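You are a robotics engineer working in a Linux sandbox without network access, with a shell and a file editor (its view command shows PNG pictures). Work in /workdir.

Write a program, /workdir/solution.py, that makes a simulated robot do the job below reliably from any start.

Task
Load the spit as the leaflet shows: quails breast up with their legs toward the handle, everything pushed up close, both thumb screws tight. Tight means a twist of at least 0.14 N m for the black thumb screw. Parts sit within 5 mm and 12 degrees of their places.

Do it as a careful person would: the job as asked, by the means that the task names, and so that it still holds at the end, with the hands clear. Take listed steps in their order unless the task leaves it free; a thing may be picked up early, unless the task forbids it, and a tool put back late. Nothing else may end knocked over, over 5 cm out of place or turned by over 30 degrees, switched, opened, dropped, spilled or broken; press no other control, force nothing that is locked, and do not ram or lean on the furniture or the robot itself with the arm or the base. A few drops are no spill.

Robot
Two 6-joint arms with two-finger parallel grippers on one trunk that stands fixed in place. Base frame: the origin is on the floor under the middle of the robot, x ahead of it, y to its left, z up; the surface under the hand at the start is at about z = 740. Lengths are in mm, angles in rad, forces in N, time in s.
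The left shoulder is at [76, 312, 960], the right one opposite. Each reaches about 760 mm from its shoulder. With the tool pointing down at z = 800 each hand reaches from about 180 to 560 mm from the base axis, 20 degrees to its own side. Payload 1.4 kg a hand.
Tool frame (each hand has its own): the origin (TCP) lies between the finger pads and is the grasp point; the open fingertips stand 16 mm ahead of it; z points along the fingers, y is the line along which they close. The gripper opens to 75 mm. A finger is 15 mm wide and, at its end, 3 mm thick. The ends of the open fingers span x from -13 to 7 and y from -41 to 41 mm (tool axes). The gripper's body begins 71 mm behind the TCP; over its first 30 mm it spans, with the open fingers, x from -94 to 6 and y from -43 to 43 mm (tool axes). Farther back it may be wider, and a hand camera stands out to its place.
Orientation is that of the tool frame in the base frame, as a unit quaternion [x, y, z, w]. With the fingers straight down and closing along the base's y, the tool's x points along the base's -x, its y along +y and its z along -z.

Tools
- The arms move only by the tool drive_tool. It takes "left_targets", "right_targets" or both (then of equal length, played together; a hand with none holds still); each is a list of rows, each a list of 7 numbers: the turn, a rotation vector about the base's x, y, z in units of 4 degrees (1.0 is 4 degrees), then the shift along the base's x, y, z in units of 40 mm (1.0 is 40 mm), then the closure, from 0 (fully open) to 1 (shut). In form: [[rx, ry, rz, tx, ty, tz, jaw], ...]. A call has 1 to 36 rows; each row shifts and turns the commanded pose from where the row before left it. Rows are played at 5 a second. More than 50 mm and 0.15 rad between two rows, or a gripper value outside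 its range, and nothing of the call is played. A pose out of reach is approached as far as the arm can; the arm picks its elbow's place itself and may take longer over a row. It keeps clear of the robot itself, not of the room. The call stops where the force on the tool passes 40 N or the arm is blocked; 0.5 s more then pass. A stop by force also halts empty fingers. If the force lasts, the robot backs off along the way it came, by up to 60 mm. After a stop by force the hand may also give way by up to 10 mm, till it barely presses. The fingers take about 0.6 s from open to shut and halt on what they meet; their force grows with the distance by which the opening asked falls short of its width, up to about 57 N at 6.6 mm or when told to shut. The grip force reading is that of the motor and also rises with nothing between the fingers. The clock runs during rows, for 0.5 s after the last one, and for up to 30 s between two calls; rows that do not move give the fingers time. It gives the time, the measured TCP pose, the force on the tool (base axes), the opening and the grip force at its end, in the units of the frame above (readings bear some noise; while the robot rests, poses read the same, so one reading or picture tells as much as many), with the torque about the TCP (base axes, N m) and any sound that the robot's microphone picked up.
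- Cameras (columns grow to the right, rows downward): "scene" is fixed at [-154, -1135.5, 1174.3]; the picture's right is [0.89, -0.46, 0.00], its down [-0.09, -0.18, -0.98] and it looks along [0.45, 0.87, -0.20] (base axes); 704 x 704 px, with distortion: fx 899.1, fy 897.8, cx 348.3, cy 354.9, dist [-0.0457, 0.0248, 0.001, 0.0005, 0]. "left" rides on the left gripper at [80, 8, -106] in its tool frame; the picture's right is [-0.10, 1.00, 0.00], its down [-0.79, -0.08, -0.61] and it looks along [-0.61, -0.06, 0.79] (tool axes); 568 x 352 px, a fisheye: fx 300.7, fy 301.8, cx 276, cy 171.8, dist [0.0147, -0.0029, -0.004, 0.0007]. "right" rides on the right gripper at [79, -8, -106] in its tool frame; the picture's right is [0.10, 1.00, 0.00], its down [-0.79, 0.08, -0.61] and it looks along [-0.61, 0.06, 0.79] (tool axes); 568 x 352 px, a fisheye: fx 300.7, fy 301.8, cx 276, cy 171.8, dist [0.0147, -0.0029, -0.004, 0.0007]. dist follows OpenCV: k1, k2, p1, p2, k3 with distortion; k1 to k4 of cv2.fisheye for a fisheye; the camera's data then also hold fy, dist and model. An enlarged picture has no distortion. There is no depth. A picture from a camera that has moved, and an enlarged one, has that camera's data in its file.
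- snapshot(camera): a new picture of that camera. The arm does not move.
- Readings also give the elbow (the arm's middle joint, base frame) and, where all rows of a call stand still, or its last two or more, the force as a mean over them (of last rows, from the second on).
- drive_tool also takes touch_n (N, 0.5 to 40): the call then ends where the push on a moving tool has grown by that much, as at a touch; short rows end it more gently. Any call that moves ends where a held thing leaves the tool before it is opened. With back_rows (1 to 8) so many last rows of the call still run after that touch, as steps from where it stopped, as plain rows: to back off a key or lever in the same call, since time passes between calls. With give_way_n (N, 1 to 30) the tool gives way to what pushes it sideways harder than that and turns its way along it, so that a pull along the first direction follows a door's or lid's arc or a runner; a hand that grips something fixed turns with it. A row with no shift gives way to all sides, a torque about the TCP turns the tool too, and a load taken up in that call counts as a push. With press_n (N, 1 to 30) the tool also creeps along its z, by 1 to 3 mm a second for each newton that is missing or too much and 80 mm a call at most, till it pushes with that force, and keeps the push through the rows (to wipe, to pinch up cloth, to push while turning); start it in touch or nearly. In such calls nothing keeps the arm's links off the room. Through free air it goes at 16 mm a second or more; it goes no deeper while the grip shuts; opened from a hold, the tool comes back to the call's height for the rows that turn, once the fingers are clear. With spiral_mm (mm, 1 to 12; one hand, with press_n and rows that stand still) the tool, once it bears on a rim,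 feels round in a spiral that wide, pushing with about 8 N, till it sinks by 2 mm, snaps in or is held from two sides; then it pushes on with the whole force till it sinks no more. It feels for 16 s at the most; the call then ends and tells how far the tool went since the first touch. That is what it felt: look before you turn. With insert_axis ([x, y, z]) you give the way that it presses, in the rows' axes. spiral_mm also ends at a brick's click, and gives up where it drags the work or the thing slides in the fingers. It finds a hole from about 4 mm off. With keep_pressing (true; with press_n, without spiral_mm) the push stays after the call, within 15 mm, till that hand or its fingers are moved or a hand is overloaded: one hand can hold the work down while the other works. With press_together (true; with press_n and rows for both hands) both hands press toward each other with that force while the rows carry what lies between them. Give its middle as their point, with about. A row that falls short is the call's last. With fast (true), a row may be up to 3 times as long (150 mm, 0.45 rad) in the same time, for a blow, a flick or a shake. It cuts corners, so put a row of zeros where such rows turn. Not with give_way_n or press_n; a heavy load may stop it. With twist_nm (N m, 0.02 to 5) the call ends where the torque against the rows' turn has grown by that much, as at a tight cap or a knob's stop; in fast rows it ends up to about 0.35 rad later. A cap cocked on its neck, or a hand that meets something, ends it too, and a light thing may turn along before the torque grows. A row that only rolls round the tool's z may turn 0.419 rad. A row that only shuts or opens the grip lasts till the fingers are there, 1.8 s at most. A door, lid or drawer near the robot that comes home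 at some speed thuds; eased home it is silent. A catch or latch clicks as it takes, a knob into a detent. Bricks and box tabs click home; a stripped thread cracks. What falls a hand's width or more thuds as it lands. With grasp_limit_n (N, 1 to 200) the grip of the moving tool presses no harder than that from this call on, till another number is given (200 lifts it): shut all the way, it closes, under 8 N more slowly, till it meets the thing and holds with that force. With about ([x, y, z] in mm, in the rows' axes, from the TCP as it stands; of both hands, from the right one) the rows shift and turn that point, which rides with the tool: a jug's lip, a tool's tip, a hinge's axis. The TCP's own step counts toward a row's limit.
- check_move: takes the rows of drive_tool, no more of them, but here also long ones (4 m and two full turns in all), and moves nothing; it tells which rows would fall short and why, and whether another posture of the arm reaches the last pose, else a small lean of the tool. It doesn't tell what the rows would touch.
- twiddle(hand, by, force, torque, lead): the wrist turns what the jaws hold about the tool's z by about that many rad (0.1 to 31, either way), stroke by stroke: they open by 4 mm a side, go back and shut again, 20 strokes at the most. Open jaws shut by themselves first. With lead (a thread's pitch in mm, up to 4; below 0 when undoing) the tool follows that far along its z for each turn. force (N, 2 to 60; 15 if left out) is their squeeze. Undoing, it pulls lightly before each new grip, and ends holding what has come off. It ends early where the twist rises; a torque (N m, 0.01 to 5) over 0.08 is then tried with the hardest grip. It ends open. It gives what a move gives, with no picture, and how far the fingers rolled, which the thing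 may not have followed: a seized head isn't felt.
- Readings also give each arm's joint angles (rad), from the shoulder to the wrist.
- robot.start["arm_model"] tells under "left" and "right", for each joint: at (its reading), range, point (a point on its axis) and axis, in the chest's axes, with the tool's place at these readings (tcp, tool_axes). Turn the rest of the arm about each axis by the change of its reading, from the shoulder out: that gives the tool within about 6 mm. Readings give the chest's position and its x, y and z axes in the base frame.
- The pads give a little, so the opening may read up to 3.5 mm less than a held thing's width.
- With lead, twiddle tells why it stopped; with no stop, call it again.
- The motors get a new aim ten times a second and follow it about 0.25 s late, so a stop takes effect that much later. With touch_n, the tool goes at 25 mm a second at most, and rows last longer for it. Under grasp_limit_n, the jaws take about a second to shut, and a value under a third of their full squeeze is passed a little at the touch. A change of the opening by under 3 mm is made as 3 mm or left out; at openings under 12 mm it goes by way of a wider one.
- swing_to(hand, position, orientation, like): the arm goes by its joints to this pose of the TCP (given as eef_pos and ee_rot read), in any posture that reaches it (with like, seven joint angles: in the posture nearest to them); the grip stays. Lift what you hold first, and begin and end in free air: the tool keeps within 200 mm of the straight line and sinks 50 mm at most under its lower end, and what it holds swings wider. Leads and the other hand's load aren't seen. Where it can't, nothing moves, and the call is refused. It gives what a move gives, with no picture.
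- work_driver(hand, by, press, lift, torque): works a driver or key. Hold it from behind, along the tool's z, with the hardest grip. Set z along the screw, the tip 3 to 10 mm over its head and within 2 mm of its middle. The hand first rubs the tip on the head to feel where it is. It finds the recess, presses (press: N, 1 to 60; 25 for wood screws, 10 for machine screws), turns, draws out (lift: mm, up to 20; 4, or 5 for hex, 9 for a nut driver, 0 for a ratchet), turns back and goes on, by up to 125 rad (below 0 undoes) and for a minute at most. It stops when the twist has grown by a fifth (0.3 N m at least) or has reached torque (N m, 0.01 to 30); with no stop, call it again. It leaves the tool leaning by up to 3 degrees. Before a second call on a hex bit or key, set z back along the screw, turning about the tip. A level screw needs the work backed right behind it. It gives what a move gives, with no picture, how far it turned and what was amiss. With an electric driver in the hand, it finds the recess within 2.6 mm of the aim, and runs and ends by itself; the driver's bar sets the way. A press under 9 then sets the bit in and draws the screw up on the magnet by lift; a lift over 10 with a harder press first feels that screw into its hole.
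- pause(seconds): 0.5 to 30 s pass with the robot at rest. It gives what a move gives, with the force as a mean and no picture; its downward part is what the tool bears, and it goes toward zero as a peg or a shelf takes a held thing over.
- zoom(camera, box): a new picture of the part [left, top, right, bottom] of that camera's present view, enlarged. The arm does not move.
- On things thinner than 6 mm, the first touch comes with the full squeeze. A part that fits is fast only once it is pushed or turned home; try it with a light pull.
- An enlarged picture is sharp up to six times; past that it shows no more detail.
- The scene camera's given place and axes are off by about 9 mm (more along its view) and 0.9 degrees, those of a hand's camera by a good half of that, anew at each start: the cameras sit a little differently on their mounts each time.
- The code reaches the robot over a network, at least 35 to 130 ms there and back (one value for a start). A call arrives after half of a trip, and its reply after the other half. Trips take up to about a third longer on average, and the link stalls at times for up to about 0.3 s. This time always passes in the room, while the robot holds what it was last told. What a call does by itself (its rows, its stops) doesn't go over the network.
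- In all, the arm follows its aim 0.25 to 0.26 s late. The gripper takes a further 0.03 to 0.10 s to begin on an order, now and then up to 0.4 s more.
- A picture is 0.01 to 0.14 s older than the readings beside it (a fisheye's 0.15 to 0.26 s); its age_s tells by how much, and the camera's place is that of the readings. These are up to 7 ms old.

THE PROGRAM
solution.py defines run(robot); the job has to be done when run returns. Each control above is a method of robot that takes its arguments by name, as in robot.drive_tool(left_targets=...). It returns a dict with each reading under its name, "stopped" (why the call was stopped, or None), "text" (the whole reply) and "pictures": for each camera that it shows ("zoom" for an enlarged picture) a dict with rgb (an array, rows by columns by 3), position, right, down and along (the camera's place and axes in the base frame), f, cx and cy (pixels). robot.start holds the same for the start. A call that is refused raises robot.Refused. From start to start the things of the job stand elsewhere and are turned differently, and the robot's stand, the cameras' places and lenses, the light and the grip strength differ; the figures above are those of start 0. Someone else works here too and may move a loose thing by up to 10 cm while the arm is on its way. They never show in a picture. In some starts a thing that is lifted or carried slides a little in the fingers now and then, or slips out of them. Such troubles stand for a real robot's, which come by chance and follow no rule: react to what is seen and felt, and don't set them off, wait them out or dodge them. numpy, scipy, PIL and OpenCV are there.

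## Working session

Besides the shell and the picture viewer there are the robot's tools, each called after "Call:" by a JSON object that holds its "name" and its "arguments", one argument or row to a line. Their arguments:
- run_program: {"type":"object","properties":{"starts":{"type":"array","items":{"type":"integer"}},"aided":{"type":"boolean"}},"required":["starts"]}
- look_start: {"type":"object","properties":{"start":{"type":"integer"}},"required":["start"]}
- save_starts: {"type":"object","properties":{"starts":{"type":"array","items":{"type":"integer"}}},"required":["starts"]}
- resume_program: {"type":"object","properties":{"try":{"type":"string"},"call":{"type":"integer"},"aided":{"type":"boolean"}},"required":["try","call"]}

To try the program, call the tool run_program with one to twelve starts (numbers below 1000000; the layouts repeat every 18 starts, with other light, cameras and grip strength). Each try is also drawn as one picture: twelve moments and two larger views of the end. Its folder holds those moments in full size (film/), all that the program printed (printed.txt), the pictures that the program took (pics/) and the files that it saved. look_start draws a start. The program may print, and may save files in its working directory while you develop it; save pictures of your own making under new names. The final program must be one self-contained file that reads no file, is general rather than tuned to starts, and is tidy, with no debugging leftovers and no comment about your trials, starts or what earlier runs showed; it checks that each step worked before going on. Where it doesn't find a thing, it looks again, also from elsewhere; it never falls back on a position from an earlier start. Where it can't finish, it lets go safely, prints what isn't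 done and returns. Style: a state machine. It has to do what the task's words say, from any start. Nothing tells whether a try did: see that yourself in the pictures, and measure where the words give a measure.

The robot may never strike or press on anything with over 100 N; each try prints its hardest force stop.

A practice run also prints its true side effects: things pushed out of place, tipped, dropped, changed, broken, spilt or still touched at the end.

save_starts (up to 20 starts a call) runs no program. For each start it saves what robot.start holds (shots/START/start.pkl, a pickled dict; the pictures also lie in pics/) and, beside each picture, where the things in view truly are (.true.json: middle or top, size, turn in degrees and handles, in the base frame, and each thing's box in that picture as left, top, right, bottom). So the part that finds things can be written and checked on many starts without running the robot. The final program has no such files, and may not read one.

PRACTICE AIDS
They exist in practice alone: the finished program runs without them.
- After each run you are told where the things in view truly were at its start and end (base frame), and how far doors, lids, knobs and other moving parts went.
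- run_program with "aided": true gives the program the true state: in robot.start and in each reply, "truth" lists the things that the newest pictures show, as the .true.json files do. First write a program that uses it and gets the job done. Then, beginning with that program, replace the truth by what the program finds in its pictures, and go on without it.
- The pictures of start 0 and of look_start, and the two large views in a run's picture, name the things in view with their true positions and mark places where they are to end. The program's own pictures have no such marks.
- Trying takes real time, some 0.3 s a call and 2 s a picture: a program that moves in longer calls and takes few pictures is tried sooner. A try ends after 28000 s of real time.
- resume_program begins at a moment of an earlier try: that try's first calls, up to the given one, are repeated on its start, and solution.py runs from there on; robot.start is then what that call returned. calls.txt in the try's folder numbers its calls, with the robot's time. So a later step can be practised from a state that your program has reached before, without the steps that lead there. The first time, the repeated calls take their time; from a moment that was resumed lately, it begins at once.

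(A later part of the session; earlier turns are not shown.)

```bash
cd /workdir && ls && wc -l src/* && cat src/a_base.py src/b_robot.py
```

```text
__pycache__
build.sh
dev.py
e.py
exp10.py
exp5.py
exp6.py
exp7.py
exp8.py
exp9.py
exp_common.py
layouts.py
lib.py
lint.py
m2.py
mj.py
mock.py
mont.py
mp.py
o1.txt
o2.txt
old
pics
q1.py
q2.py
q3.py
q4.py
q5.py
q6.py
q7.py
runs
screw_dev.py
shots
show_truth.py
skills_dev.py
solution.py
src
start0
state
surveys
t1.py
t10.py
t11.py
t12.py
t13.py
t14.py
t15.py
t16.py
t17.py
t18.py
t19.py
t2.py
t20.py
t21.py
t22.py
t23.py
t3.py
t4.py
t5.py
t5m.py
t6.py
t7.py
t8.py
t9.py
tv.py
v
   174 src/a_base.py
   366 src/b_robot.py
   153 src/c_calib.py
   162 src/d_shapes.py
   138 src/e_fit.py
   165 src/f_world.py
   149 src/g_parts.py
   146 src/h_plans.py
   139 src/i_hands.py
   268 src/j_scan.py
   262 src/k_rod.py
   130 src/l_screws.py
   280 src/m_job.py
  2532 total
"""Loads a quail spit with a two-armed robot, as the leaflet shows."""
import collections
import contextlib
import copy
import functools
import heapq
import itertools

import cv2
import numpy as np
from scipy.linalg import block_diag
from scipy.sparse.csgraph import dijkstra
from scipy.spatial.transform import Rotation

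# ---------------------------------------------------------------------------
# Geometry helpers (mm, rad; poses are 4 x 4 matrices)
# ---------------------------------------------------------------------------
EX, EY, EZ = np.eye(3)
deg = np.radians


def turn(vector):
    return cv2.Rodrigues(np.asarray(vector, float))[0]


def turn_vector(matrix):
    return Rotation.from_matrix(matrix).as_rotvec()


def pose(rotation=None, position=(0, 0, 0)):
    T = np.eye(4)
    if rotation is not None:
        T[:3, :3] = rotation
    T[:3, 3] = position
    return T


def inverse(T):
    return pose(T[:3, :3].T, -T[:3, :3].T @ T[:3, 3])


def apply(T, points):
    return np.asarray(points, float) @ T[:3, :3].T + T[:3, 3]


def shifted(T, shift):
    return pose(T[:3, :3], T[:3, 3] + shift)


def turned(T, vector, about):
    """T turned by a rotation vector about a point, both in the base frame."""
    R = turn(vector)
    return pose(R @ T[:3, :3], about + R @ (T[:3, 3] - about))


def difference(A, B):
    """Rotation vector and shift that lead from pose B to pose A."""
    return np.r_[turn_vector(A[:3, :3] @ B[:3, :3].T), A[:3, 3] - B[:3, 3]]


def between(A, B, share):
    d = difference(B, A) * share
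    return pose(turn(d[:3]) @ A[:3, :3], A[:3, 3] + d[3:])


def unit(v):
    v = np.asarray(v, float)
    return v / np.maximum(np.linalg.norm(v, axis=-1, keepdims=True), 1e-12)


def norm(v):
    return np.linalg.norm(v, axis=-1)


def skew(v):
    return np.cross(np.eye(3), v[..., None, :])


def axes_from(y, z):
    """Rotation with the given z axis and its y axis as near as can be to y."""
    z = unit(z)
    x = unit(np.cross(y, z))
    return np.c_[x, np.cross(z, x), z]


class Trouble(Exception):
    """A step did not work out."""


class Missing(Trouble):
    """A part is not where it was thought to be."""


class Dropped(Missing):
    """A part has left the fingers."""


class Stuck(Exception):
    """There is no point in trying on."""


# ---------------------------------------------------------------------------
# Arm kinematics (side: +1 left, -1 right)
# ---------------------------------------------------------------------------
JOINT_LOW = np.array([-2.583, -1.536, 0.035, -1.536, 0.035, -2.059])
JOINT_HIGH = np.array([3.019, 2.059, 3.054, 1.536, 3.107, 2.059])
UPPER_ARM, FOREARM, ELBOW_BEND, WRIST_LINK = 264.0, 252.24, 0.2402, 74.1
WRIST_TO_TCP = np.array([44.0, 0.0, 166.3])
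BORNE = np.array([1.2, 1.0, 0.45, 0.95]) * (np.arange(4) >= np.array([[4], [0], [1], [2], [3], [4]]))  # kg on each joint


def shoulder(side):
    return np.array([60.0, 300.0 * side, 960.0])


def chain(q, side):
    """Tool pose, and a point on each joint's axis with that axis."""
    out = np.array([np.cos(q[0]), -side * np.sin(q[0]), 0.0])
    across = np.array([-out[1], out[0], 0.0])

    def link(angle):
        return out * np.sin(angle) + EZ * np.cos(angle)

    pitch = q[1] + q[2] + q[3]
    p0 = shoulder(side)
    p1 = p0 + 20 * out
    p2 = p1 + UPPER_ARM * link(q[1])
    p3 = p2 + FOREARM * link(q[1] + q[2] - ELBOW_BEND)
    p4 = p3 + WRIST_LINK * link(pitch)
    swing = link(pitch - np.pi / 2)
    R = np.array([-swing, across, link(pitch)]).T
    R = turn(swing * side * (q[4] - np.pi / 2)) @ R @ turn(-side * q[5] * EZ)
    axes = np.array([-side * EZ, across, across, across, side * swing, -side * R[:, 2]])
    return pose(R, p4 + R @ WRIST_TO_TCP), np.array([p0, p1, p2, p3, p4, p4]), axes


def forward(q, side):
    return chain(q, side)[0]


def jacobian(q, side):
    """Rows: turn (rad) and shift (mm) of the tool for each joint."""
    T, points, axes = chain(q, side)
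    return np.r_[axes.T, np.cross(axes, T[:3, 3] - points).T]


def solve_joints(T, side):
    """Joint angles for a tool pose, or None beyond the arm's length."""
    R = T[:3, :3]
    wrist = T[:3, 3] - R @ WRIST_TO_TCP - shoulder(side)
    heading = np.arctan2(wrist[1], wrist[0])
    out = np.array([np.cos(heading), np.sin(heading), 0.0])
    z = R[:, 2]
    pitch = np.arctan2(z @ out, z[2]) % (2 * np.pi)
    swing = EZ * np.sin(pitch) - out * np.cos(pitch)
    u = wrist @ out - 20 - WRIST_LINK * np.sin(pitch)
    v = wrist[2] - WRIST_LINK * np.cos(pitch)
    c = (u * u + v * v - UPPER_ARM ** 2 - FOREARM ** 2) / (2 * UPPER_ARM * FOREARM)
    if abs(c) > 1:
        return None
    elbow = np.arccos(c)
    lean = np.arctan2(u, v) - np.arctan2(FOREARM * np.sin(elbow), UPPER_ARM + FOREARM * c)
    sideways = np.clip(z[1] * out[0] - z[0] * out[1], -1, 1)
    return np.array([-side * heading, lean, elbow + ELBOW_BEND, pitch - lean - elbow - ELBOW_BEND,
                     np.pi / 2 + side * np.arcsin(sideways),
                     -side * np.arctan2(swing @ R[:, 1], -swing @ R[:, 0])])


def gravity_load(q, side):
    """The torque (N m) that the arm's own weight puts on each joint."""
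    T, points, axes = chain(q, side)
    centres = np.r_[(points[1:4] + points[2:5]) / 2, [points[4] + 65 * T[:3, 2]]]
    levers = (centres[:, :2] - points[:, None, :2]) * BORNE[..., None]
    return (axes[:, 1::-1] * [1, -1] * levers.sum(1)).sum(1) * 9.8e-3

# ---------------------------------------------------------------------------
# Cameras
# ---------------------------------------------------------------------------
class View:
    """A picture with the calibrated pose of its camera."""

    def __init__(self, picture, T):
        self.rgb = picture["rgb"]
        self.T = T
        self.focal = np.array([picture["f"], picture.get("fy", picture["f"])], float)
        self.centre = np.array([picture["cx"], picture["cy"]], float)
        self.dist = picture["dist"] if picture.get("model") == "fisheye" else None
        self.size = np.array(self.rgb.shape[1::-1])
        self.blind = np.zeros(self.rgb.shape[:2], bool)
        self.screens = []

    @property
    def eye(self):
        return self.T[:3, 3]

    def scale(self, point):
        """Pixels to a millimetre at a point."""
        return self.focal[0] / norm(point - self.eye)

    def slopes(self, blur):
        """Change of log brightness over one blur width: along columns and rows, for each colour."""
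        return self._slopes(2 ** (round(2 * np.log2(blur)) / 2))

    @functools.lru_cache(maxsize=10)
    def _slopes(self, blur):
        smooth = cv2.GaussianBlur(np.log(self.rgb.astype(np.float32) + 25), (0, 0), blur)
        return np.concatenate([cv2.Sobel(smooth, -1, *way, ksize=1, scale=blur / 2) for way in ((1, 0), (0, 1))], 2)

    def _fisheye(self, angle):
        return 1 + sum(k * angle ** (2 * i + 2) for i, k in enumerate(self.dist))

    def project(self, points):
        local = (np.asarray(points, float) - self.eye) @ self.T[:3, :3]
        if self.dist is None:
            scale = 1 / np.maximum(local[..., 2], 1e-3)
        else:
            radius = np.maximum(norm(local[..., :2]), 1e-9)
            angle = np.minimum(np.arctan2(radius, local[..., 2]), 1.5)
            scale = angle * self._fisheye(angle) / radius
        return local[..., :2] * scale[..., None] * self.focal + self.centre

    def local_rays(self, pixels):
        xy = (np.asarray(pixels, float) - self.centre) / self.focal
        if self.dist is None:
            return unit(np.concatenate([xy, np.ones_like(xy[..., :1])], -1))
        radius = angle = np.maximum(norm(xy), 1e-9)
        for _ in range(5):
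            angle = radius / self._fisheye(angle)
        return np.concatenate([xy * (np.sin(angle) / radius)[..., None], np.cos(angle)[..., None]], -1)

    def rays(self, pixels):
        return self.local_rays(pixels) @ self.T[:3, :3].T

    def on_level(self, pixels, z):
        rays = self.rays(pixels)
        return self.eye + rays * ((z - self.eye[2]) / np.minimum(rays[..., 2], -1e-3))[..., None]

    def cover(self, things, above=0.0, border=1.2):
        """Marks the part of the picture that things take up as blind, but for pieces that are not above a height."""
        mask = self.blind.astype(np.uint8)
        for thing in things:
            for corners in thing.shape.pieces:
                corners = apply(thing.T, corners)
                if ((corners - self.eye) @ self.T[:3, 2]).min() > 10 and corners[:, 2].max() > above:
                    hull = cv2.convexHull(np.clip(self.project(corners), -9000, 9000).astype(np.int32))
                    cv2.fillConvexPoly(mask, hull, 1)
                    cv2.polylines(mask, [hull], True, 1, 1 + int(2 * border * self.scale(thing.place)))
        self.blind = mask > 0

    def shows(self, pixels, border=2):
        """Which pixels lie in the picture and are not hidden by the hand."""
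        inside = ((pixels >= border) & (pixels < self.size - 1 - border)).all(-1)
        index = np.where(inside[..., None], np.rint(pixels), 0).astype(int)
        return inside & ~self.blind[index[..., 1], index[..., 0]]


def camera_pose(picture):
    axes = np.array([picture["right"], picture["down"], picture["along"]], float).T
    return pose(Rotation.from_matrix(axes).as_matrix(), picture["position"])


# ---------------------------------------------------------------------------
# Arms: soft joints with friction and backlash, driven through Cartesian rows
# ---------------------------------------------------------------------------
FRICTION_LAG = np.array([[0.008, 0.021, 0.018, 0.023, 0.015, 0.015], [-0.008, -0.041, -0.018, -0.023, -0.015, -0.015]])
BACKLASH = deg([0.19, 0.07, 0.0, 0.04, 0.09, 0.08])
STIFFNESS = np.array([75.0, 75.0, 75.0, 10.0, 10.0, 10.0])
GIVE = deg([0.0, 0.07, 0.045, 0.5, 0.55, 0.0])
FULL_OPENING = 75.0


class Arm:
    """One arm. Its poses and joint angles are the true ones, after calibration."""

    def __init__(self, robot, name, side):
        self.robot, self.name, self.side = robot, name, side
        self.motors = np.delete(robot.start["arm_model"][name]["at"], 2)
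        self.command = forward(self.motors, side)
        self.aim = self.motors.copy()
        self.wide_picture = robot.start["pictures"][name]
        self.nominal_mount = inverse(self.command) @ camera_pose(self.wide_picture)
        self.set_calibration(np.zeros(19))
        self.play = np.zeros(6)
        self.lag = FRICTION_LAG.copy()
        self.way, self.taut, self.strain = np.zeros(6), np.zeros(6), np.zeros(6)
        self.opening = self.width = FULL_OPENING
        self.torque = np.zeros(3)
        self.stopped, self.in_step, self.rested = None, True, False
        self.held, self.grasp, self.held_width, self.unladen_lag = None, None, 0.0, self.lag.copy()

    def set_calibration(self, values):
        """Six joint offsets, the camera's mount, the shoulder's pose and the amount of backlash."""
        self.calibration, self.offsets, self.slack = values, values[:6], 1 + values[18]
        self.mount = self.nominal_mount @ pose(turn(values[6:9]), values[9:12])
        self.base = shifted(turned(np.eye(4), values[12:15], shoulder(self.side)), values[15:18])

    def joints_for(self, motors, play):
        q = motors + self.offsets + play * self.slack
        return q + GIVE * gravity_load(q, self.side)

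    def motors_for(self, q):
        return q - self.offsets - GIVE * gravity_load(q - GIVE * gravity_load(q, self.side), self.side)

    def tool_at(self, q):
        return self.base @ forward(q, self.side)

    @property
    def q(self):
        return self.joints_for(self.motors, self.play)

    @property
    def tool(self):
        return self.tool_at(self.q)

    @property
    def held_pose(self):
        return self.tool @ inverse(self.grasp)

    def reach(self, T, margin=0.07):
        """Joint angles for a tool pose, or None if a joint would be near its end."""
        q = solve_joints(inverse(self.base) @ T, self.side)
        if q is None or q[2] < ELBOW_BEND + 0.22 + 2 * margin:
            return None
        motors = q - self.offsets
        return q if min((motors - JOINT_LOW).min(), (JOINT_HIGH - motors).min()) > margin else None

    # -- readings
    def read(self, reply):
        motors = np.delete(reply[self.name + "_joint angles"], 2)
        self.play = np.clip(self.play - (motors - self.motors), -BACKLASH, BACKLASH)
        self.motors = motors
        self.width, self.torque = reply[self.name + "_width"], np.array(reply[self.name + "_torque"])
        self.stopped, self.rested = reply["stopped"], False

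    def rest(self):
        """The joints creep on for a moment after a move, and pictures lag."""
        if not self.rested:
            self.read(self.robot.pause(seconds=0.5))
            self.rested = True

    def lose_aim(self, reason):
        """After a stop the robot aims at where the arm stands; that is known only roughly until the next swing."""
        self.stopped, self.in_step = reason, False
        self.aim, self.taut, self.strain = self.motors.copy(), np.zeros(6), np.zeros(6)
        self.command = forward(self.aim, self.side)

    def regain_aim(self):
        """Gives the robot an absolute aim, so that its rows count from a known pose again."""
        self.aim, self.taut = np.clip(self.motors, JOINT_LOW + 0.03, JOINT_HIGH - 0.03), np.zeros(6)
        self.command = forward(self.aim, self.side)
        try:
            self.read(self.robot.swing_to(hand=self.name, position=self.command[:3, 3].tolist(),
                                          orientation=Rotation.from_matrix(self.command[:3, :3]).as_quat().tolist(),
                                          like=np.insert(self.aim, 2, 0).tolist()))
            self.in_step = True
        except self.robot.Refused:
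            pass

    def snapshot(self):
        self.rest()
        return self._view(self.robot.snapshot(camera=self.name)["pictures"][self.name])

    def zoom(self, point, size):
        """Enlarged picture of about so many mm round a point."""
        self.rest()
        wide = View(self.wide_picture, self.tool @ self.mount)
        half = np.clip(wide.focal[0] * size / 2 / norm(point - wide.eye), 40, wide.size[1] / 2 - 1)
        middle = np.clip(wide.project(point), half, wide.size - half - 0.01)
        box = [float(v) for v in np.r_[middle - half, middle + half]]
        return self._view(self.robot.zoom(camera=self.name, box=box)["pictures"]["zoom"])

    def _view(self, picture):
        view = View(picture, self.tool @ self.mount)
        view.cover(hand_at(self.tool, self.width))
        return view

    # -- rows
    def aims_along(self, path, load=None):
        """Motor aims that make the joints follow a path in spite of their friction and backlash.

        load is the torque (N m) and force (N) that the tool is to exert by the end of the path."""
        aims = []
        previous = start = self.q
        lead = self.aim - self.strain - self.motors - self.play * self.slack
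        first_strain, self.strain = self.strain, np.zeros(6)
        if load is not None:
            self.strain = jacobian(path[-1], self.side).T @ (load * [1, 1, 1, 1e-3, 1e-3, 1e-3]) / STIFFNESS
        for i, q in enumerate(path):
            moves = np.abs(q - previous) > 0.0011
            self.way = np.where(moves, np.sign(q - previous), self.way)
            self.taut = np.where((self.way == self.taut) & (np.abs(q - start) < 0.15), self.taut, 0)
            lag = np.where(self.way > 0, self.lag[0], self.lag[1]) - 0.003 * self.way * (self.taut == 0)
            lead = np.where(moves, lag + self.way * BACKLASH * self.slack, lead)
            previous = np.where(moves, q, previous)
            strain = first_strain + (self.strain - first_strain) * (i + 1) / len(path)
            aims.append(self.motors_for(previous) + lead + strain)
        return aims

    def rows_to(self, aims, openings):
        """Rows of drive_tool that lead through the motor aims."""
        rows = []
        for aim, opening in zip(aims, openings):
            aim = np.clip(aim, JOINT_LOW + 0.01, JOINT_HIGH - 0.01)
            aim[2] = max(aim[2], ELBOW_BEND + 0.12)
            size = difference(forward(aim, self.side), self.command)
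            count = int(max(norm(size[:3]) / 0.135, norm(size[3:]) / 45)) + 1
            for share in np.arange(1, count + 1) / count:
                T = forward(self.aim + (aim - self.aim) * share, self.side)
                step = difference(T, self.command)
                closure = float(np.clip(1 - opening / FULL_OPENING, 0, 1))
                rows.append([*map(float, step[:3] / deg(4)), *map(float, step[3:] / 40), closure])
                self.command = T
            self.aim, self.opening = aim, opening
        return rows

    def learn_lag(self, before):
        """Notes how far each joint stays behind its aim after a move in free air."""
        lead, step = self.aim - self.motors, self.motors - before
        for j in np.flatnonzero(self.way):
            side = 0 if self.way[j] > 0 else 1
            if step[j] * self.way[j] > 0.001:
                self.lag[side, j], self.taut[j] = lead[j], self.way[j]
            elif (lead[j] - self.lag[side, j]) * self.way[j] > -0.002:
                self.lag[side, j], self.taut[j] = lead[j] + 0.0005 * self.way[j], self.way[j]
        self.lag = np.clip(self.lag, FRICTION_LAG - 0.025, FRICTION_LAG + 0.025)

    # -- paths
    def joint_path(self, goal, start=None):
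        start = self.q if start is None else start
        marks = [forward(start + (goal - start) * s, self.side) for s in np.linspace(0, 1, 5)]
        steps = np.array([difference(b, a) for a, b in zip(marks, marks[1:])])
        rows = max(norm(steps[:, :3]).sum() / 0.12, norm(steps[:, 3:]).sum() / 39, np.abs(goal - start).max() / 0.15)
        return [start + (goal - start) * s for s in eased(rows)]

    def straight_path(self, goal, step=12.0, start=None):
        start = self.tool if start is None else start
        d = difference(goal, start)
        rows = max(norm(d[3:]) / step, norm(d[:3]) * 200 / step)
        path = [self.reach(between(start, goal, s), 0.02) for s in eased(rows)]
        if any(q is None for q in path):
            raise Trouble("a straight move leaves the reach of the %s arm" % self.name)
        return path

    # -- moves
    def follow(self, path, load=None, opening=None, **options):
        opening = self.opening if opening is None else opening
        before = self.motors
        aims = self.aims_along(path, load)
        drive({self: self.rows_to(aims + aims[-1:], itertools.repeat(opening))}, **options)
        if load is None and not self.stopped:
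            self.learn_lag(before)
        if self.held and self.stopped:
            self.read(self.robot.pause(seconds=1.0) | {"stopped": self.stopped})
        if self.held and self.width < 0.6 * self.held_width:
            thing, self.held = self.held, None
            thing.put(self.held_pose)
            raise Dropped("the %s has slipped out of the %s hand" % (thing.name, self.name))

    def settle(self, goal, tolerance=1.0, tries=6, loose=()):
        """Works the tool onto a pose, moving as few joints as will do, since each one sticks and slips.

        Along the directions in loose the place matters little. Returns the miss that is left."""
        weights = np.diag([90.0, 90.0, 90.0, 1.0, 1.0, 1.0])
        for direction in loose:
            weights[3:, 3:] -= 0.75 * np.outer(direction, direction)
        for attempt in range(tries + 1):
            miss = weights @ difference(goal, self.tool)
            if norm(miss) < tolerance or attempt == tries:
                return norm(miss)
            effects = weights @ jacobian(self.q, self.side)
            options = []
            for chosen in itertools.product((0, 1), repeat=6):
                step = np.linalg.lstsq(effects * chosen, miss, rcond=1e-6)[0]
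                scatter = np.where(np.sign(step) == self.taut, 0.0018, 0.003) + np.maximum(0.004 - np.abs(step), 0)
                options.append((norm(miss - effects @ step) ** 2 + ((effects * chosen * scatter) ** 2).sum(), step))
            self.follow([self.q + min(options[1:], key=lambda option: option[0])[1]])

    def glide(self, goal, step=12.0, **options):
        self.follow(self.straight_path(goal, step), **options)

    def slide(self, start, direction, distance, limit, step=10.0, free=0.0):
        """Moves the tool along a line from the pose start, pushing with at most limit N. Returns how far it got.

        Up to the distance free nothing is expected in the way."""
        force, stuck = 0.0, False
        done = (self.tool[:3, 3] - start[:3, 3]) @ direction
        while done < distance - 1.2:
            ahead = min(done + (3 if stuck else np.clip(free - done, step, 70)), distance)
            self.follow(self.straight_path(shifted(start, ahead * direction), np.clip((ahead - done) / 3, 5, 20)),
                        load=np.r_[0, 0, 0, force * direction])
            before, done = done, (self.tool[:3, 3] - start[:3, 3]) @ direction
            stuck = done - before < 0.3 * (ahead - before)
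            if not self.in_step:
                self.regain_aim()
                break
            if stuck and force >= limit:
                break
            force = np.clip(force + (0.5 * limit if stuck else 0.15 * (ahead - done)), 0, limit)
        if force > 1:
            self.follow([self.q], load=np.zeros(6))
        return done

    def relax(self):
        """Takes the strain out of the joints, so that the hand stays put when it lets go."""
        self.strain, self.taut = np.zeros(6), np.zeros(6)
        drive({self: self.rows_to([self.motors + np.clip(self.lag.mean(0), -0.008, 0.008)], [self.opening])})

    def withdraw(self, shift):
        """Moves the tool by as much of a shift as the arm can reach."""
        for share in np.linspace(1, 0.1, 10):
            if self.reach(shifted(self.tool, share * shift), 0.03) is not None:
                return self.glide(shifted(self.tool, share * shift), 8)

    def set_fingers(self, opening, **options):
        drive({self: self.rows_to([self.aim], [opening])}, **options)


def eased(rows):
    """Shares of a way, one for each row, that start and end gently."""
    count = int(np.ceil(rows)) + (2 if rows > 2 else 0)
    speed = np.minimum(1, np.minimum(np.arange(1, count + 1), np.arange(count, 0, -1) - 0.4) / 2.2)
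    return np.cumsum(speed) / speed.sum() if count > 1 else np.ones(1)


def drive(rows_of, **options):
    """Plays rows for one arm or both."""
    count = max(map(len, rows_of.values()))
    padded = {arm: rows + [[0.0] * 6 + rows[-1][6:]] * (count - len(rows)) for arm, rows in rows_of.items()}
    robot = next(iter(rows_of)).robot
    for first in range(0, count, 36):
        reply = robot.drive_tool(**{arm.name + "_targets": rows[first:first + 36] for arm, rows in padded.items()},
                                 **options)
        for arm in rows_of:
            arm.read(reply)
        if reply["stopped"] or any("out of reach" in key for key in reply):
            for arm in rows_of:
                arm.lose_aim(reply["stopped"] or "out of reach")
            break
    return reply
```

```bash
cd /workdir && cat src/c_calib.py src/d_shapes.py
```

```text
# ---------------------------------------------------------------------------
# Self-calibration: bundle adjustment of the hand cameras' pictures
# ---------------------------------------------------------------------------
CALIBRATION_SPREAD = np.r_[deg([1.5, 1.0, 1.0, 3.0, 3.0, 3.0]), deg([0.5, 0.5, 0.5]), 4.0, 4.0, 9.0,
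                           deg([0.4, 0.4, 0.4]), 2.5, 2.5, 2.5, 0.3]
POSE_SLACK = np.r_[deg([0.1, 0.1, 0.1]), 0.5, 0.5, 0.5]


def hand_in_picture(views):
    """Mask of the dark hand, which stays put while the rest of the picture changes."""
    brightest = np.percentile([view.rgb.max(2) for view in views], 80, axis=0)
    level = 0.62 * np.median(brightest[:100])
    return cv2.dilate((brightest < level).astype(np.uint8), np.ones((21, 21), np.uint8)) > 0


def feature_tracks(views):
    """Features matched over the views: for each sighting its view, its track and its ray."""
    sift = cv2.SIFT_create(1200, contrastThreshold=0.012)
    rays, marks = [], []
    for view in views:
        keys, descriptors = sift.detectAndCompute(cv2.cvtColor(view.rgb, cv2.COLOR_RGB2GRAY),
                                                  (~view.blind).astype(np.uint8))
        rays.append(view.local_rays(np.array([key.pt for key in keys]) - 0.25))
        marks.append(np.sqrt(descriptors / descriptors.sum(1, keepdims=True)))
    parent = {}

    def root(key):
        while parent.setdefault(key, key) != key:
            key = parent[key]
        return key

    for i, j in itertools.combinations(range(len(views)), 2):
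        likeness = marks[i] @ marks[j].T
        a, b = np.arange(len(likeness)), likeness.argmax(1)
        best, mutual = likeness[a, b], likeness.argmax(0)[b] == a
        likeness[a, b] = 0
        normals = unit(np.cross(rays[i] @ views[i].T[:3, :3].T, views[i].eye - views[j].eye))
        off_plane = np.abs((normals * (rays[j][b] @ views[j].T[:3, :3].T)).sum(1))
        keep = mutual & (1 - best < 0.64 * (1 - likeness.max(1))) & (off_plane < 0.22)
        a, b = a[keep], b[keep]
        if len(a) < 12:
            continue
        _, good = cv2.findEssentialMat(rays[i][a, :2] / rays[i][a, 2:], rays[j][b, :2] / rays[j][b, 2:],
                                       np.eye(3), cv2.RANSAC, 0.999, 0.004)
        if good is not None and good.sum() >= 12:
            for x, y in zip(a[good.ravel() > 0], b[good.ravel() > 0]):
                parent[root((i, x))] = root((j, y))
    groups = {}
    for key in list(parent):
        groups.setdefault(root(key), []).append(key)
    tracks = [g for g in groups.values() if len(g) >= 3 and len({i for i, _ in g}) == len(g)]
    sightings = [(i, n, rays[i][k]) for n, track in enumerate(tracks) for i, k in track]
    if len(tracks) < 100:
        raise Trouble("too few features to calibrate the arms")
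    return tuple(np.array(column) for column in zip(*sightings))


def summed(index, values, count):
    total = np.zeros((count,) + values.shape[1:])
    np.add.at(total, index, values)
    return total


def calibrate(arms, shots):
    """Fits the arms' calibration to shots (arm, motors, play, view) and corrects the views' poses."""
    views = [shot[3] for shot in shots]
    cam, track, rays = feature_tracks(views)
    cams, tracks, size = len(views), track.max() + 1, len(CALIBRATION_SPREAD)

    def predicted(shot, nudge=0.0):
        arm, motors, play, _ = shot
        arm = copy.copy(arm)
        arm.set_calibration(arm.calibration + nudge)
        return arm.tool_at(arm.joints_for(motors, play)) @ arm.mount

    def sight_lines():
        T = np.array([view.T for view in views])[cam]
        return T[:, :3, 3], np.einsum("nij,nj->ni", T[:, :3, :3], rays)

    eyes, lines = sight_lines()
    across = np.eye(3) - lines[:, :, None] * lines[:, None, :]
    points = np.linalg.solve(summed(track, across, tracks) + 1e-9 * np.eye(3),
                             summed(track, across @ eyes[..., None], tracks))[..., 0]
    for scale in np.repeat([0.06, 0.02, 0.008, 0.003, 0.0015], 4):
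        eyes, lines = sight_lines()
        distance = norm(points[track] - eyes)
        toward = (points[track] - eyes) / distance[:, None]
        error = (toward - lines)[..., None]
        weight = (1 / (0.7 * scale * (1 + (norm(error[..., 0]) / scale) ** 2)) ** 2)[:, None, None]
        by_point = (np.eye(3) - toward[:, :, None] * toward[:, None, :]) / distance[:, None, None]
        by_cam = np.concatenate([skew(lines), -by_point], 2)
        point_t, cam_t = weight * by_point.transpose(0, 2, 1), weight * by_cam.transpose(0, 2, 1)
        point_inverse = np.linalg.inv(summed(track, point_t @ by_point, tracks) + 1e-4 * np.eye(3))
        point_slope = summed(track, point_t @ error, tracks)
        mixed = np.zeros((tracks, cams, 6, 3))
        mixed[track, cam] = cam_t @ by_point
        mixed = mixed.reshape(tracks, cams * 6, 3)
        reduced = mixed @ point_inverse
        cam_matrix = block_diag(*summed(cam, cam_t @ by_cam, cams)) - np.tensordot(reduced, mixed, ([0, 2], [0, 2]))
        cam_slope = summed(cam, cam_t @ error, cams).ravel() - (reduced @ point_slope).sum(0).ravel()

        tie = np.zeros((cams * 6, cams * 6 + size * len(arms)))
        tie[:, :cams * 6] = np.eye(cams * 6)
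        gap = np.zeros(cams * 6)
        for i, shot in enumerate(shots):
            T = predicted(shot)
            gap[6 * i:6 * i + 6] = difference(views[i].T, T)
            for k, nudge in enumerate(np.diag(CALIBRATION_SPREAD * 1e-3)):
                change = difference(predicted(shot, nudge), T) / nudge[k]
                tie[6 * i:6 * i + 6, cams * 6 + size * arms.index(shot[0]) + k] = -change
        slack = np.tile(POSE_SLACK, cams)
        tie_weight = 1 / slack ** 2 / (1 + (gap / slack / (2500 * scale)) ** 2)
        prior = np.tile(CALIBRATION_SPREAD ** -2, len(arms))
        step = -np.linalg.solve(
            block_diag(cam_matrix, np.diag(prior)) + tie.T @ (tie_weight[:, None] * tie),
            np.r_[cam_slope, prior * np.concatenate([arm.calibration for arm in arms])] + tie.T @ (tie_weight * gap))
        points -= (point_inverse @ (point_slope + (step[:cams * 6] @ mixed)[..., None]))[..., 0]
        for view, change in zip(views, step[:cams * 6].reshape(-1, 6)):
            view.T = pose(turn(change[:3]) @ view.T[:3, :3], view.eye + change[3:])
        for arm, change in zip(arms, step[cams * 6:].reshape(-1, size)):
            arm.set_calibration(arm.calibration + change)
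    return gap.reshape(-1, 6), np.bincount(cam[norm(error[..., 0]) < 0.004], minlength=cams)


SURVEY_JOINTS = np.array([
    (-0.8, 0.0, 2.1, 0.8, 1.1, 1.7), (-0.35, 0.3, 1.85, 0.3, 1.3, 0.6), (-0.35, 0.55, 1.4, 1.0, 1.05, 0.8),
    (-0.2, 0.6, 1.4, 1.0, 1.0, 1.7), (-0.1, -0.1, 2.15, 0.35, 1.2, 0.5), (-0.2, -0.05, 1.9, 0.8, 1.15, -0.2),
    (0.1, 0.8, 0.9, 1.2, 1.1, -0.5), (-0.4, 0.8, 0.9, 1.4, 1.7, -1.7), (0.0, 0.2, 1.7, 0.7, 1.7, -0.7),
    (0.0, 0.6, 1.4, 1.0, 2.1, -1.7), (0.4, 0.5, 1.5, 0.8, 2.0, -1.4), (0.6, -0.1, 2.1, 1.0, 1.7, -1.4),
    (0.65, 0.1, 2.0, 0.75, 2.3, -0.2), (0.4, 0.7, 1.1, 1.4, 1.9, -0.3), (0.35, 0.5, 1.1, 1.3, 1.9, 0.9),
    (0.35, -0.3, 2.35, 0.45, 2.1, 0.8), (-0.1, 0.1, 1.7, 1.35, 1.6, 0.1)])


def survey(arms):
    """Both hands look over the table from many postures; returns the shots."""
    def shoot(arm):
        view = arm.snapshot()
        return arm, arm.motors, arm.play, view

    shots = [shoot(arm) for arm in arms]
    for q in SURVEY_JOINTS:
        paths = {arm: arm.joint_path(q) for arm in arms}
        drive({arm: arm.rows_to(arm.aims_along(path + path[-1:]), itertools.repeat(FULL_OPENING))
               for arm, path in paths.items()})
        shots += [shoot(arm) for arm in arms]
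    for arm in arms:
        views = [shot[3] for shot in shots if shot[0] is arm]
        blind = hand_in_picture(views)
        for view in views:
            view.blind = blind
    return shots


# ---------------------------------------------------------------------------
# Shapes: stacks of convex slices, used for seeing things and for keeping clear of them
# ---------------------------------------------------------------------------
def square(x, half_y, half_z, y=0.0, z=0.0):
    """A rectangular ring across the x axis."""
    return np.array([(x, y + a * half_y, z + b * half_z) for a, b in ((1, 1), (-1, 1), (-1, -1), (1, -1))], float)


def lathe(profile, sides=20, y=0.0):
    """Rings round the x axis from pairs of place and radius."""
    angles = (np.arange(sides) + 0.5) * 2 * np.pi / sides
    return np.array([np.c_[np.full(sides, x), y + r * np.cos(angles), r * np.sin(angles)] for x, r in profile])


def upright(rings):
    """Rings round the x axis, stood up so that they run round the z axis."""
    return np.asarray(rings)[..., [1, 2, 0]]


def block(low, high):
    middle, half = (np.array(high) + low) / 2, (np.array(high) - low) / 2
    return np.array([square(x, half[1], half[2], middle[1], middle[2]) for x in (low[0], high[0])])


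class Shape:
    """Solids, each a stack of rings, and marks, each a ring on a face with that face's normal."""

    def __init__(self, solids, marks=(), spacing=2.5):
        self.slices, self.pieces, edges = [], [], []
        for rings in map(np.asarray, solids):
            middles = rings.mean(1)
            along = unit(np.cross(rings[0, 1] - rings[0, 0], rings[0, 2] - rings[0, 1]))
            along *= np.sign(along @ (middles[-1] - middles[0]))
            ahead = np.roll(rings, -1, 1)
            faces = unit(np.cross(ahead[1:] - rings[:-1], rings[1:] - ahead[:-1]))
            faces *= np.sign(((rings[1:] - middles[1:, None]) * faces).sum(-1))[..., None]
            caps = np.tile(along, (1, rings.shape[1], 1))
            layers = np.concatenate([-caps, faces, caps])
            edges += zip(*(a.reshape(-1, 3) for a in (rings, ahead, layers[:-1], layers[1:])))
            edges += zip(*(a.reshape(-1, 3) for a in (rings[:-1], rings[1:], faces, np.roll(faces, 1, 1))))
            for k, sides in enumerate(faces):
                normals = np.r_[sides, [-along, along]]
                self.pieces.append(rings[k:k + 2].reshape(-1, 3))
                self.slices.append((normals, (normals * np.r_[rings[k], middles[k:k + 2]]).sum(1)))
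        for ring, normal in marks:
            edges += [(a, b, normal, normal) for a, b in zip(ring, np.roll(ring, -1, 0))]
        start, end, one, other = (np.array(column, float) for column in zip(*edges))
        counts = np.ceil(norm(end - start) / spacing).astype(int)
        index = np.repeat(np.arange(len(counts)), counts)
        shares = np.concatenate([(np.arange(n) + 0.5) / n for n in counts])
        self.points = start[index] + (end - start)[index] * shares[:, None]
        self.tangents, self.faces = unit(end - start)[index], np.array([one[index], other[index]])
        bend = self.faces.prod(0).sum(1)
        self.sharp = (bend < 0.8) | (bend > 0.99999)
        self.corners = np.unique(np.r_[start, end], axis=0)
        self.hull = np.r_[self.corners, self.points[self.sharp]]
        self.low, self.high = self.corners.min(0), self.corners.max(0)

    def clearance(self, points, enough):
        """About how far the nearest point lies outside the shape, if that is less than enough."""
        near = points[((points > self.low - enough) & (points < self.high + enough)).all(1)]
        if not len(near):
            return enough
        return min(enough, *((near @ normals.T - levels).max(1).min() for normals, levels in self.slices))

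    def hides(self, points, eye, grow=-0.3):
        """Which points lie behind the shape, as seen from eye."""
        hidden = np.zeros(len(points), bool)
        for normals, levels in self.slices:
            outside, rate = points @ normals.T - levels - grow, (eye - points) @ normals.T
            crossing = -outside / np.where(np.abs(rate) < 1e-9, 1e-9, rate)
            hidden |= np.where(rate < 0, crossing, 0).max(1, initial=0) < np.where(rate >= 0, crossing, 1).min(1)
        return hidden

    def outline(self, eye):
        """The edge points that show from eye, and their tangents."""
        front = (self.faces * (eye - self.points)).sum(-1) > 0
        index = np.flatnonzero((front[0] != front[1]) | (self.sharp & front[0]))
        index = index[~self.hides(self.points[index], eye)]
        return self.points[index], self.tangents[index]


class Fleshy(Shape):
    """A rough solid whose outline is that of chains of balls (x, y, z, radius), mirrored in y."""

    def __init__(self, solids, chains):
        super().__init__(solids, spacing=6)
        balls = np.concatenate([np.linspace(a, b, int(norm(np.subtract(a, b)) / 2.5) + 2)
                                for chain in chains for a, b in zip(chain, chain[1:])])
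        self.balls = np.unique(np.r_[balls, balls * [1, -1, 1, 1]], axis=0)

    def outline(self, eye):
        centres, radii = self.balls[:, :3], self.balls[:, 3]
        sight = unit(centres - eye)
        counts = (radii * 3).astype(int)
        ball = np.repeat(np.arange(len(radii)), counts)
        angles = np.concatenate([np.arange(n) * 2 * np.pi / n for n in counts])[:, None]
        sideways = unit(np.cross(sight, EX + 0.3 * EY))
        outward = sideways[ball] * np.cos(angles) + np.cross(sight, sideways)[ball] * np.sin(angles)
        points = centres[ball] + outward * radii[ball, None]
        rays, limits = unit(points - eye), np.sqrt(1 - ((radii - 0.12) / norm(centres - eye)) ** 2)
        free = np.arange(len(points))
        for some in (slice(None, None, 6), slice(None)):
            free = free[~(rays[free] @ sight[some].T > limits[some]).any(1)]
        return points[free], np.cross(outward, sight[ball])[free]


def tine(start, end, y):
    return lathe([(start, 1.5), (end - np.sign(end) * 7, 1.5), (end, 0.5)], 8, y)


def hole_rims(half_length, half):
    return [(square(half_length, half, half), EX), (square(-half_length, half, half), -EX)]


def finger(side):
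    return Shape([upright([square(z, (6.5 - back) / 2, thick / 2, (6.5 + back) / 2, side * thick / 2)
                           for z, back, thick in ((16, -5, 3), (-11, -32, 8), (-33, -65, 15), (-44, -94, 21),
                                                  (-75, -94, 24))])], spacing=5)


# Parts: x runs along the hole (for a screw: toward its tip) and z is up.
BEARING = Shape([lathe([(-11.8, 16), (-6, 16), (-4, 13.5), (4, 13.5), (6, 16), (11.8, 16)], 24)], hole_rims(11.8, 6.5))
END_FORK = Shape([block((-11, -14, -11), (11, 14, 11)), upright(lathe([(11, 7), (21, 7)])),
                  tine(11, 46, 10.5), tine(11, 46, -10.5)],
                 hole_rims(11, 7) + [(upright(lathe([(21, 3.25)], 10))[0], EZ)])
DOUBLE_FORK = Shape([block((-7, -14, -11), (7, 14, 11))] +
                    [tine(7 * way, 42 * way, y) for way in (1, -1) for y in (10.5, -10.5)], hole_rims(7, 7))
SCREW = Shape([lathe([(-7, 12.3), (7, 12.3)], 24), lathe([(7, 5.5), (25, 5.5)], 16), lathe([(25, 2.5), (34, 2.5)], 10)])
HANDLE = Shape([lathe([(-50, 14.4), (-34, 14.4)], 8), lathe([(-34, 14.1), (45, 14.1), (50, 11)], 8)],
               [(square(-50, 6.5, 6.5), -EX)], spacing=4)
QUAIL = Fleshy([lathe([(-47, 19), (-35, 27), (22, 27), (47, 13)], 10) + 5.5 * EZ], [
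    [(-34.7, 13.0, 4.9, 8.9), (-23.9, 5.9, 1.0, 18.5), (25.3, 2.2, -6.2, 12.1)],                             # flank
    [(-36.4, 9.9, 19.0, 8.8), (-24.8, 7.6, 20.4, 12.1), (-8.6, 9.6, 19.7, 9.5)],                             # breast
    [(6.1, 17.3, 15.2, 10.1), (26.8, 14.2, 16.2, 6.4), (38.7, 9.5, 11.7, 3.8), (43.5, 7.6, 10.0, 4.4)],      # leg
    [(4.7, 12.3, -5.4, 13.4), (16.3, 11.1, -4.1, 13.6)],                                                     # thigh
    [(-21.7, 23.4, -3.1, 3.0), (-13.0, 25.0, -6.1, 3.9), (-39.3, 21.3, -14.1, 3.4)],                         # wing
    [(-42.1, 4.4, -10.9, 4.9), (-42.1, 0.0, -10.9, 4.9)],                                                    # neck
    [(29.7, 0.0, -8.8, 9.2), (41.5, 0.0, -9.8, 3.8)]])                                                       # tail

# Furniture. The stand's origin is the middle of its collar's face; x runs along the rod.
ROD_HEIGHT, ROD_LENGTH, POINT_LENGTH = 80.0, 448.0, 15.0
STAND = Shape([block((-89, -49.5, -ROD_HEIGHT), (0, 49.5, -70)), block((-73.5, -20.5, -70), (-14, 20.5, 21.5)),
               lathe([(-14, 13), (0, 13)]), upright(lathe([(37, 18), (49, 18)], 9)) - [44, 0, 0],
               block((-125, -4, -4), (-73.5, 4, 4))], spacing=5)
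COLLAR = Shape([block((-40, -20.5, -60), (-14, 20.5, 21.5)), lathe([(-14, 13), (0, 13)]), block((0, -4, -4), (50, 4, 4))])
ROD = Shape([[square(0, 4, 4), square(ROD_LENGTH - POINT_LENGTH, 4, 4), square(ROD_LENGTH, 1, 1)]], spacing=4)
ROD_END = Shape([[square(-60, 4, 4), square(-POINT_LENGTH, 4, 4), square(0, 1, 1)]], spacing=2)
HOLDER = Shape([block((-55, -25, -9), (55, 25, 9))], spacing=6)
TRAY = Shape([block((-200, -57.5, -7), (200, 57.5, -3))] +
             [block((-200, y - 2, -3), (200, y + 2, 7)) for y in (-55.5, 55.5)] +
             [block((x - 2, -57.5, -3), (x + 2, 57.5, 7)) for x in (-198, 198)], spacing=10)
LEAFLET = Shape([[np.array([(x, 0, 0), (x, 192, 0), (x, 192, 264), (x, 136, 264)], float) for x in (-210, 210)]],
                spacing=15)

# The robot: its base in the base frame, its hand in the tool frame.
ROBOT_BASE = Shape([block((-200, -465, 600), (160, 465, 862)), block((-200, -70, 862), (60, 70, 1400))] +
                   [block((-10, y - 65, 862), (125, y + 65, 1000)) for y in (-300, 300)], spacing=25)
FINGERS = {1: finger(1), -1: finger(-1)}
PALM = Shape([block((-94, -43, -101), (7, 43, -71)), upright(lathe([(-200, 32), (-101, 32)], 8)) - [44, 0, 0],
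              block((-20, -12, -122), (75, 12, -108)), block((66, -24, -130), (102, 24, -94))], spacing=10)
```

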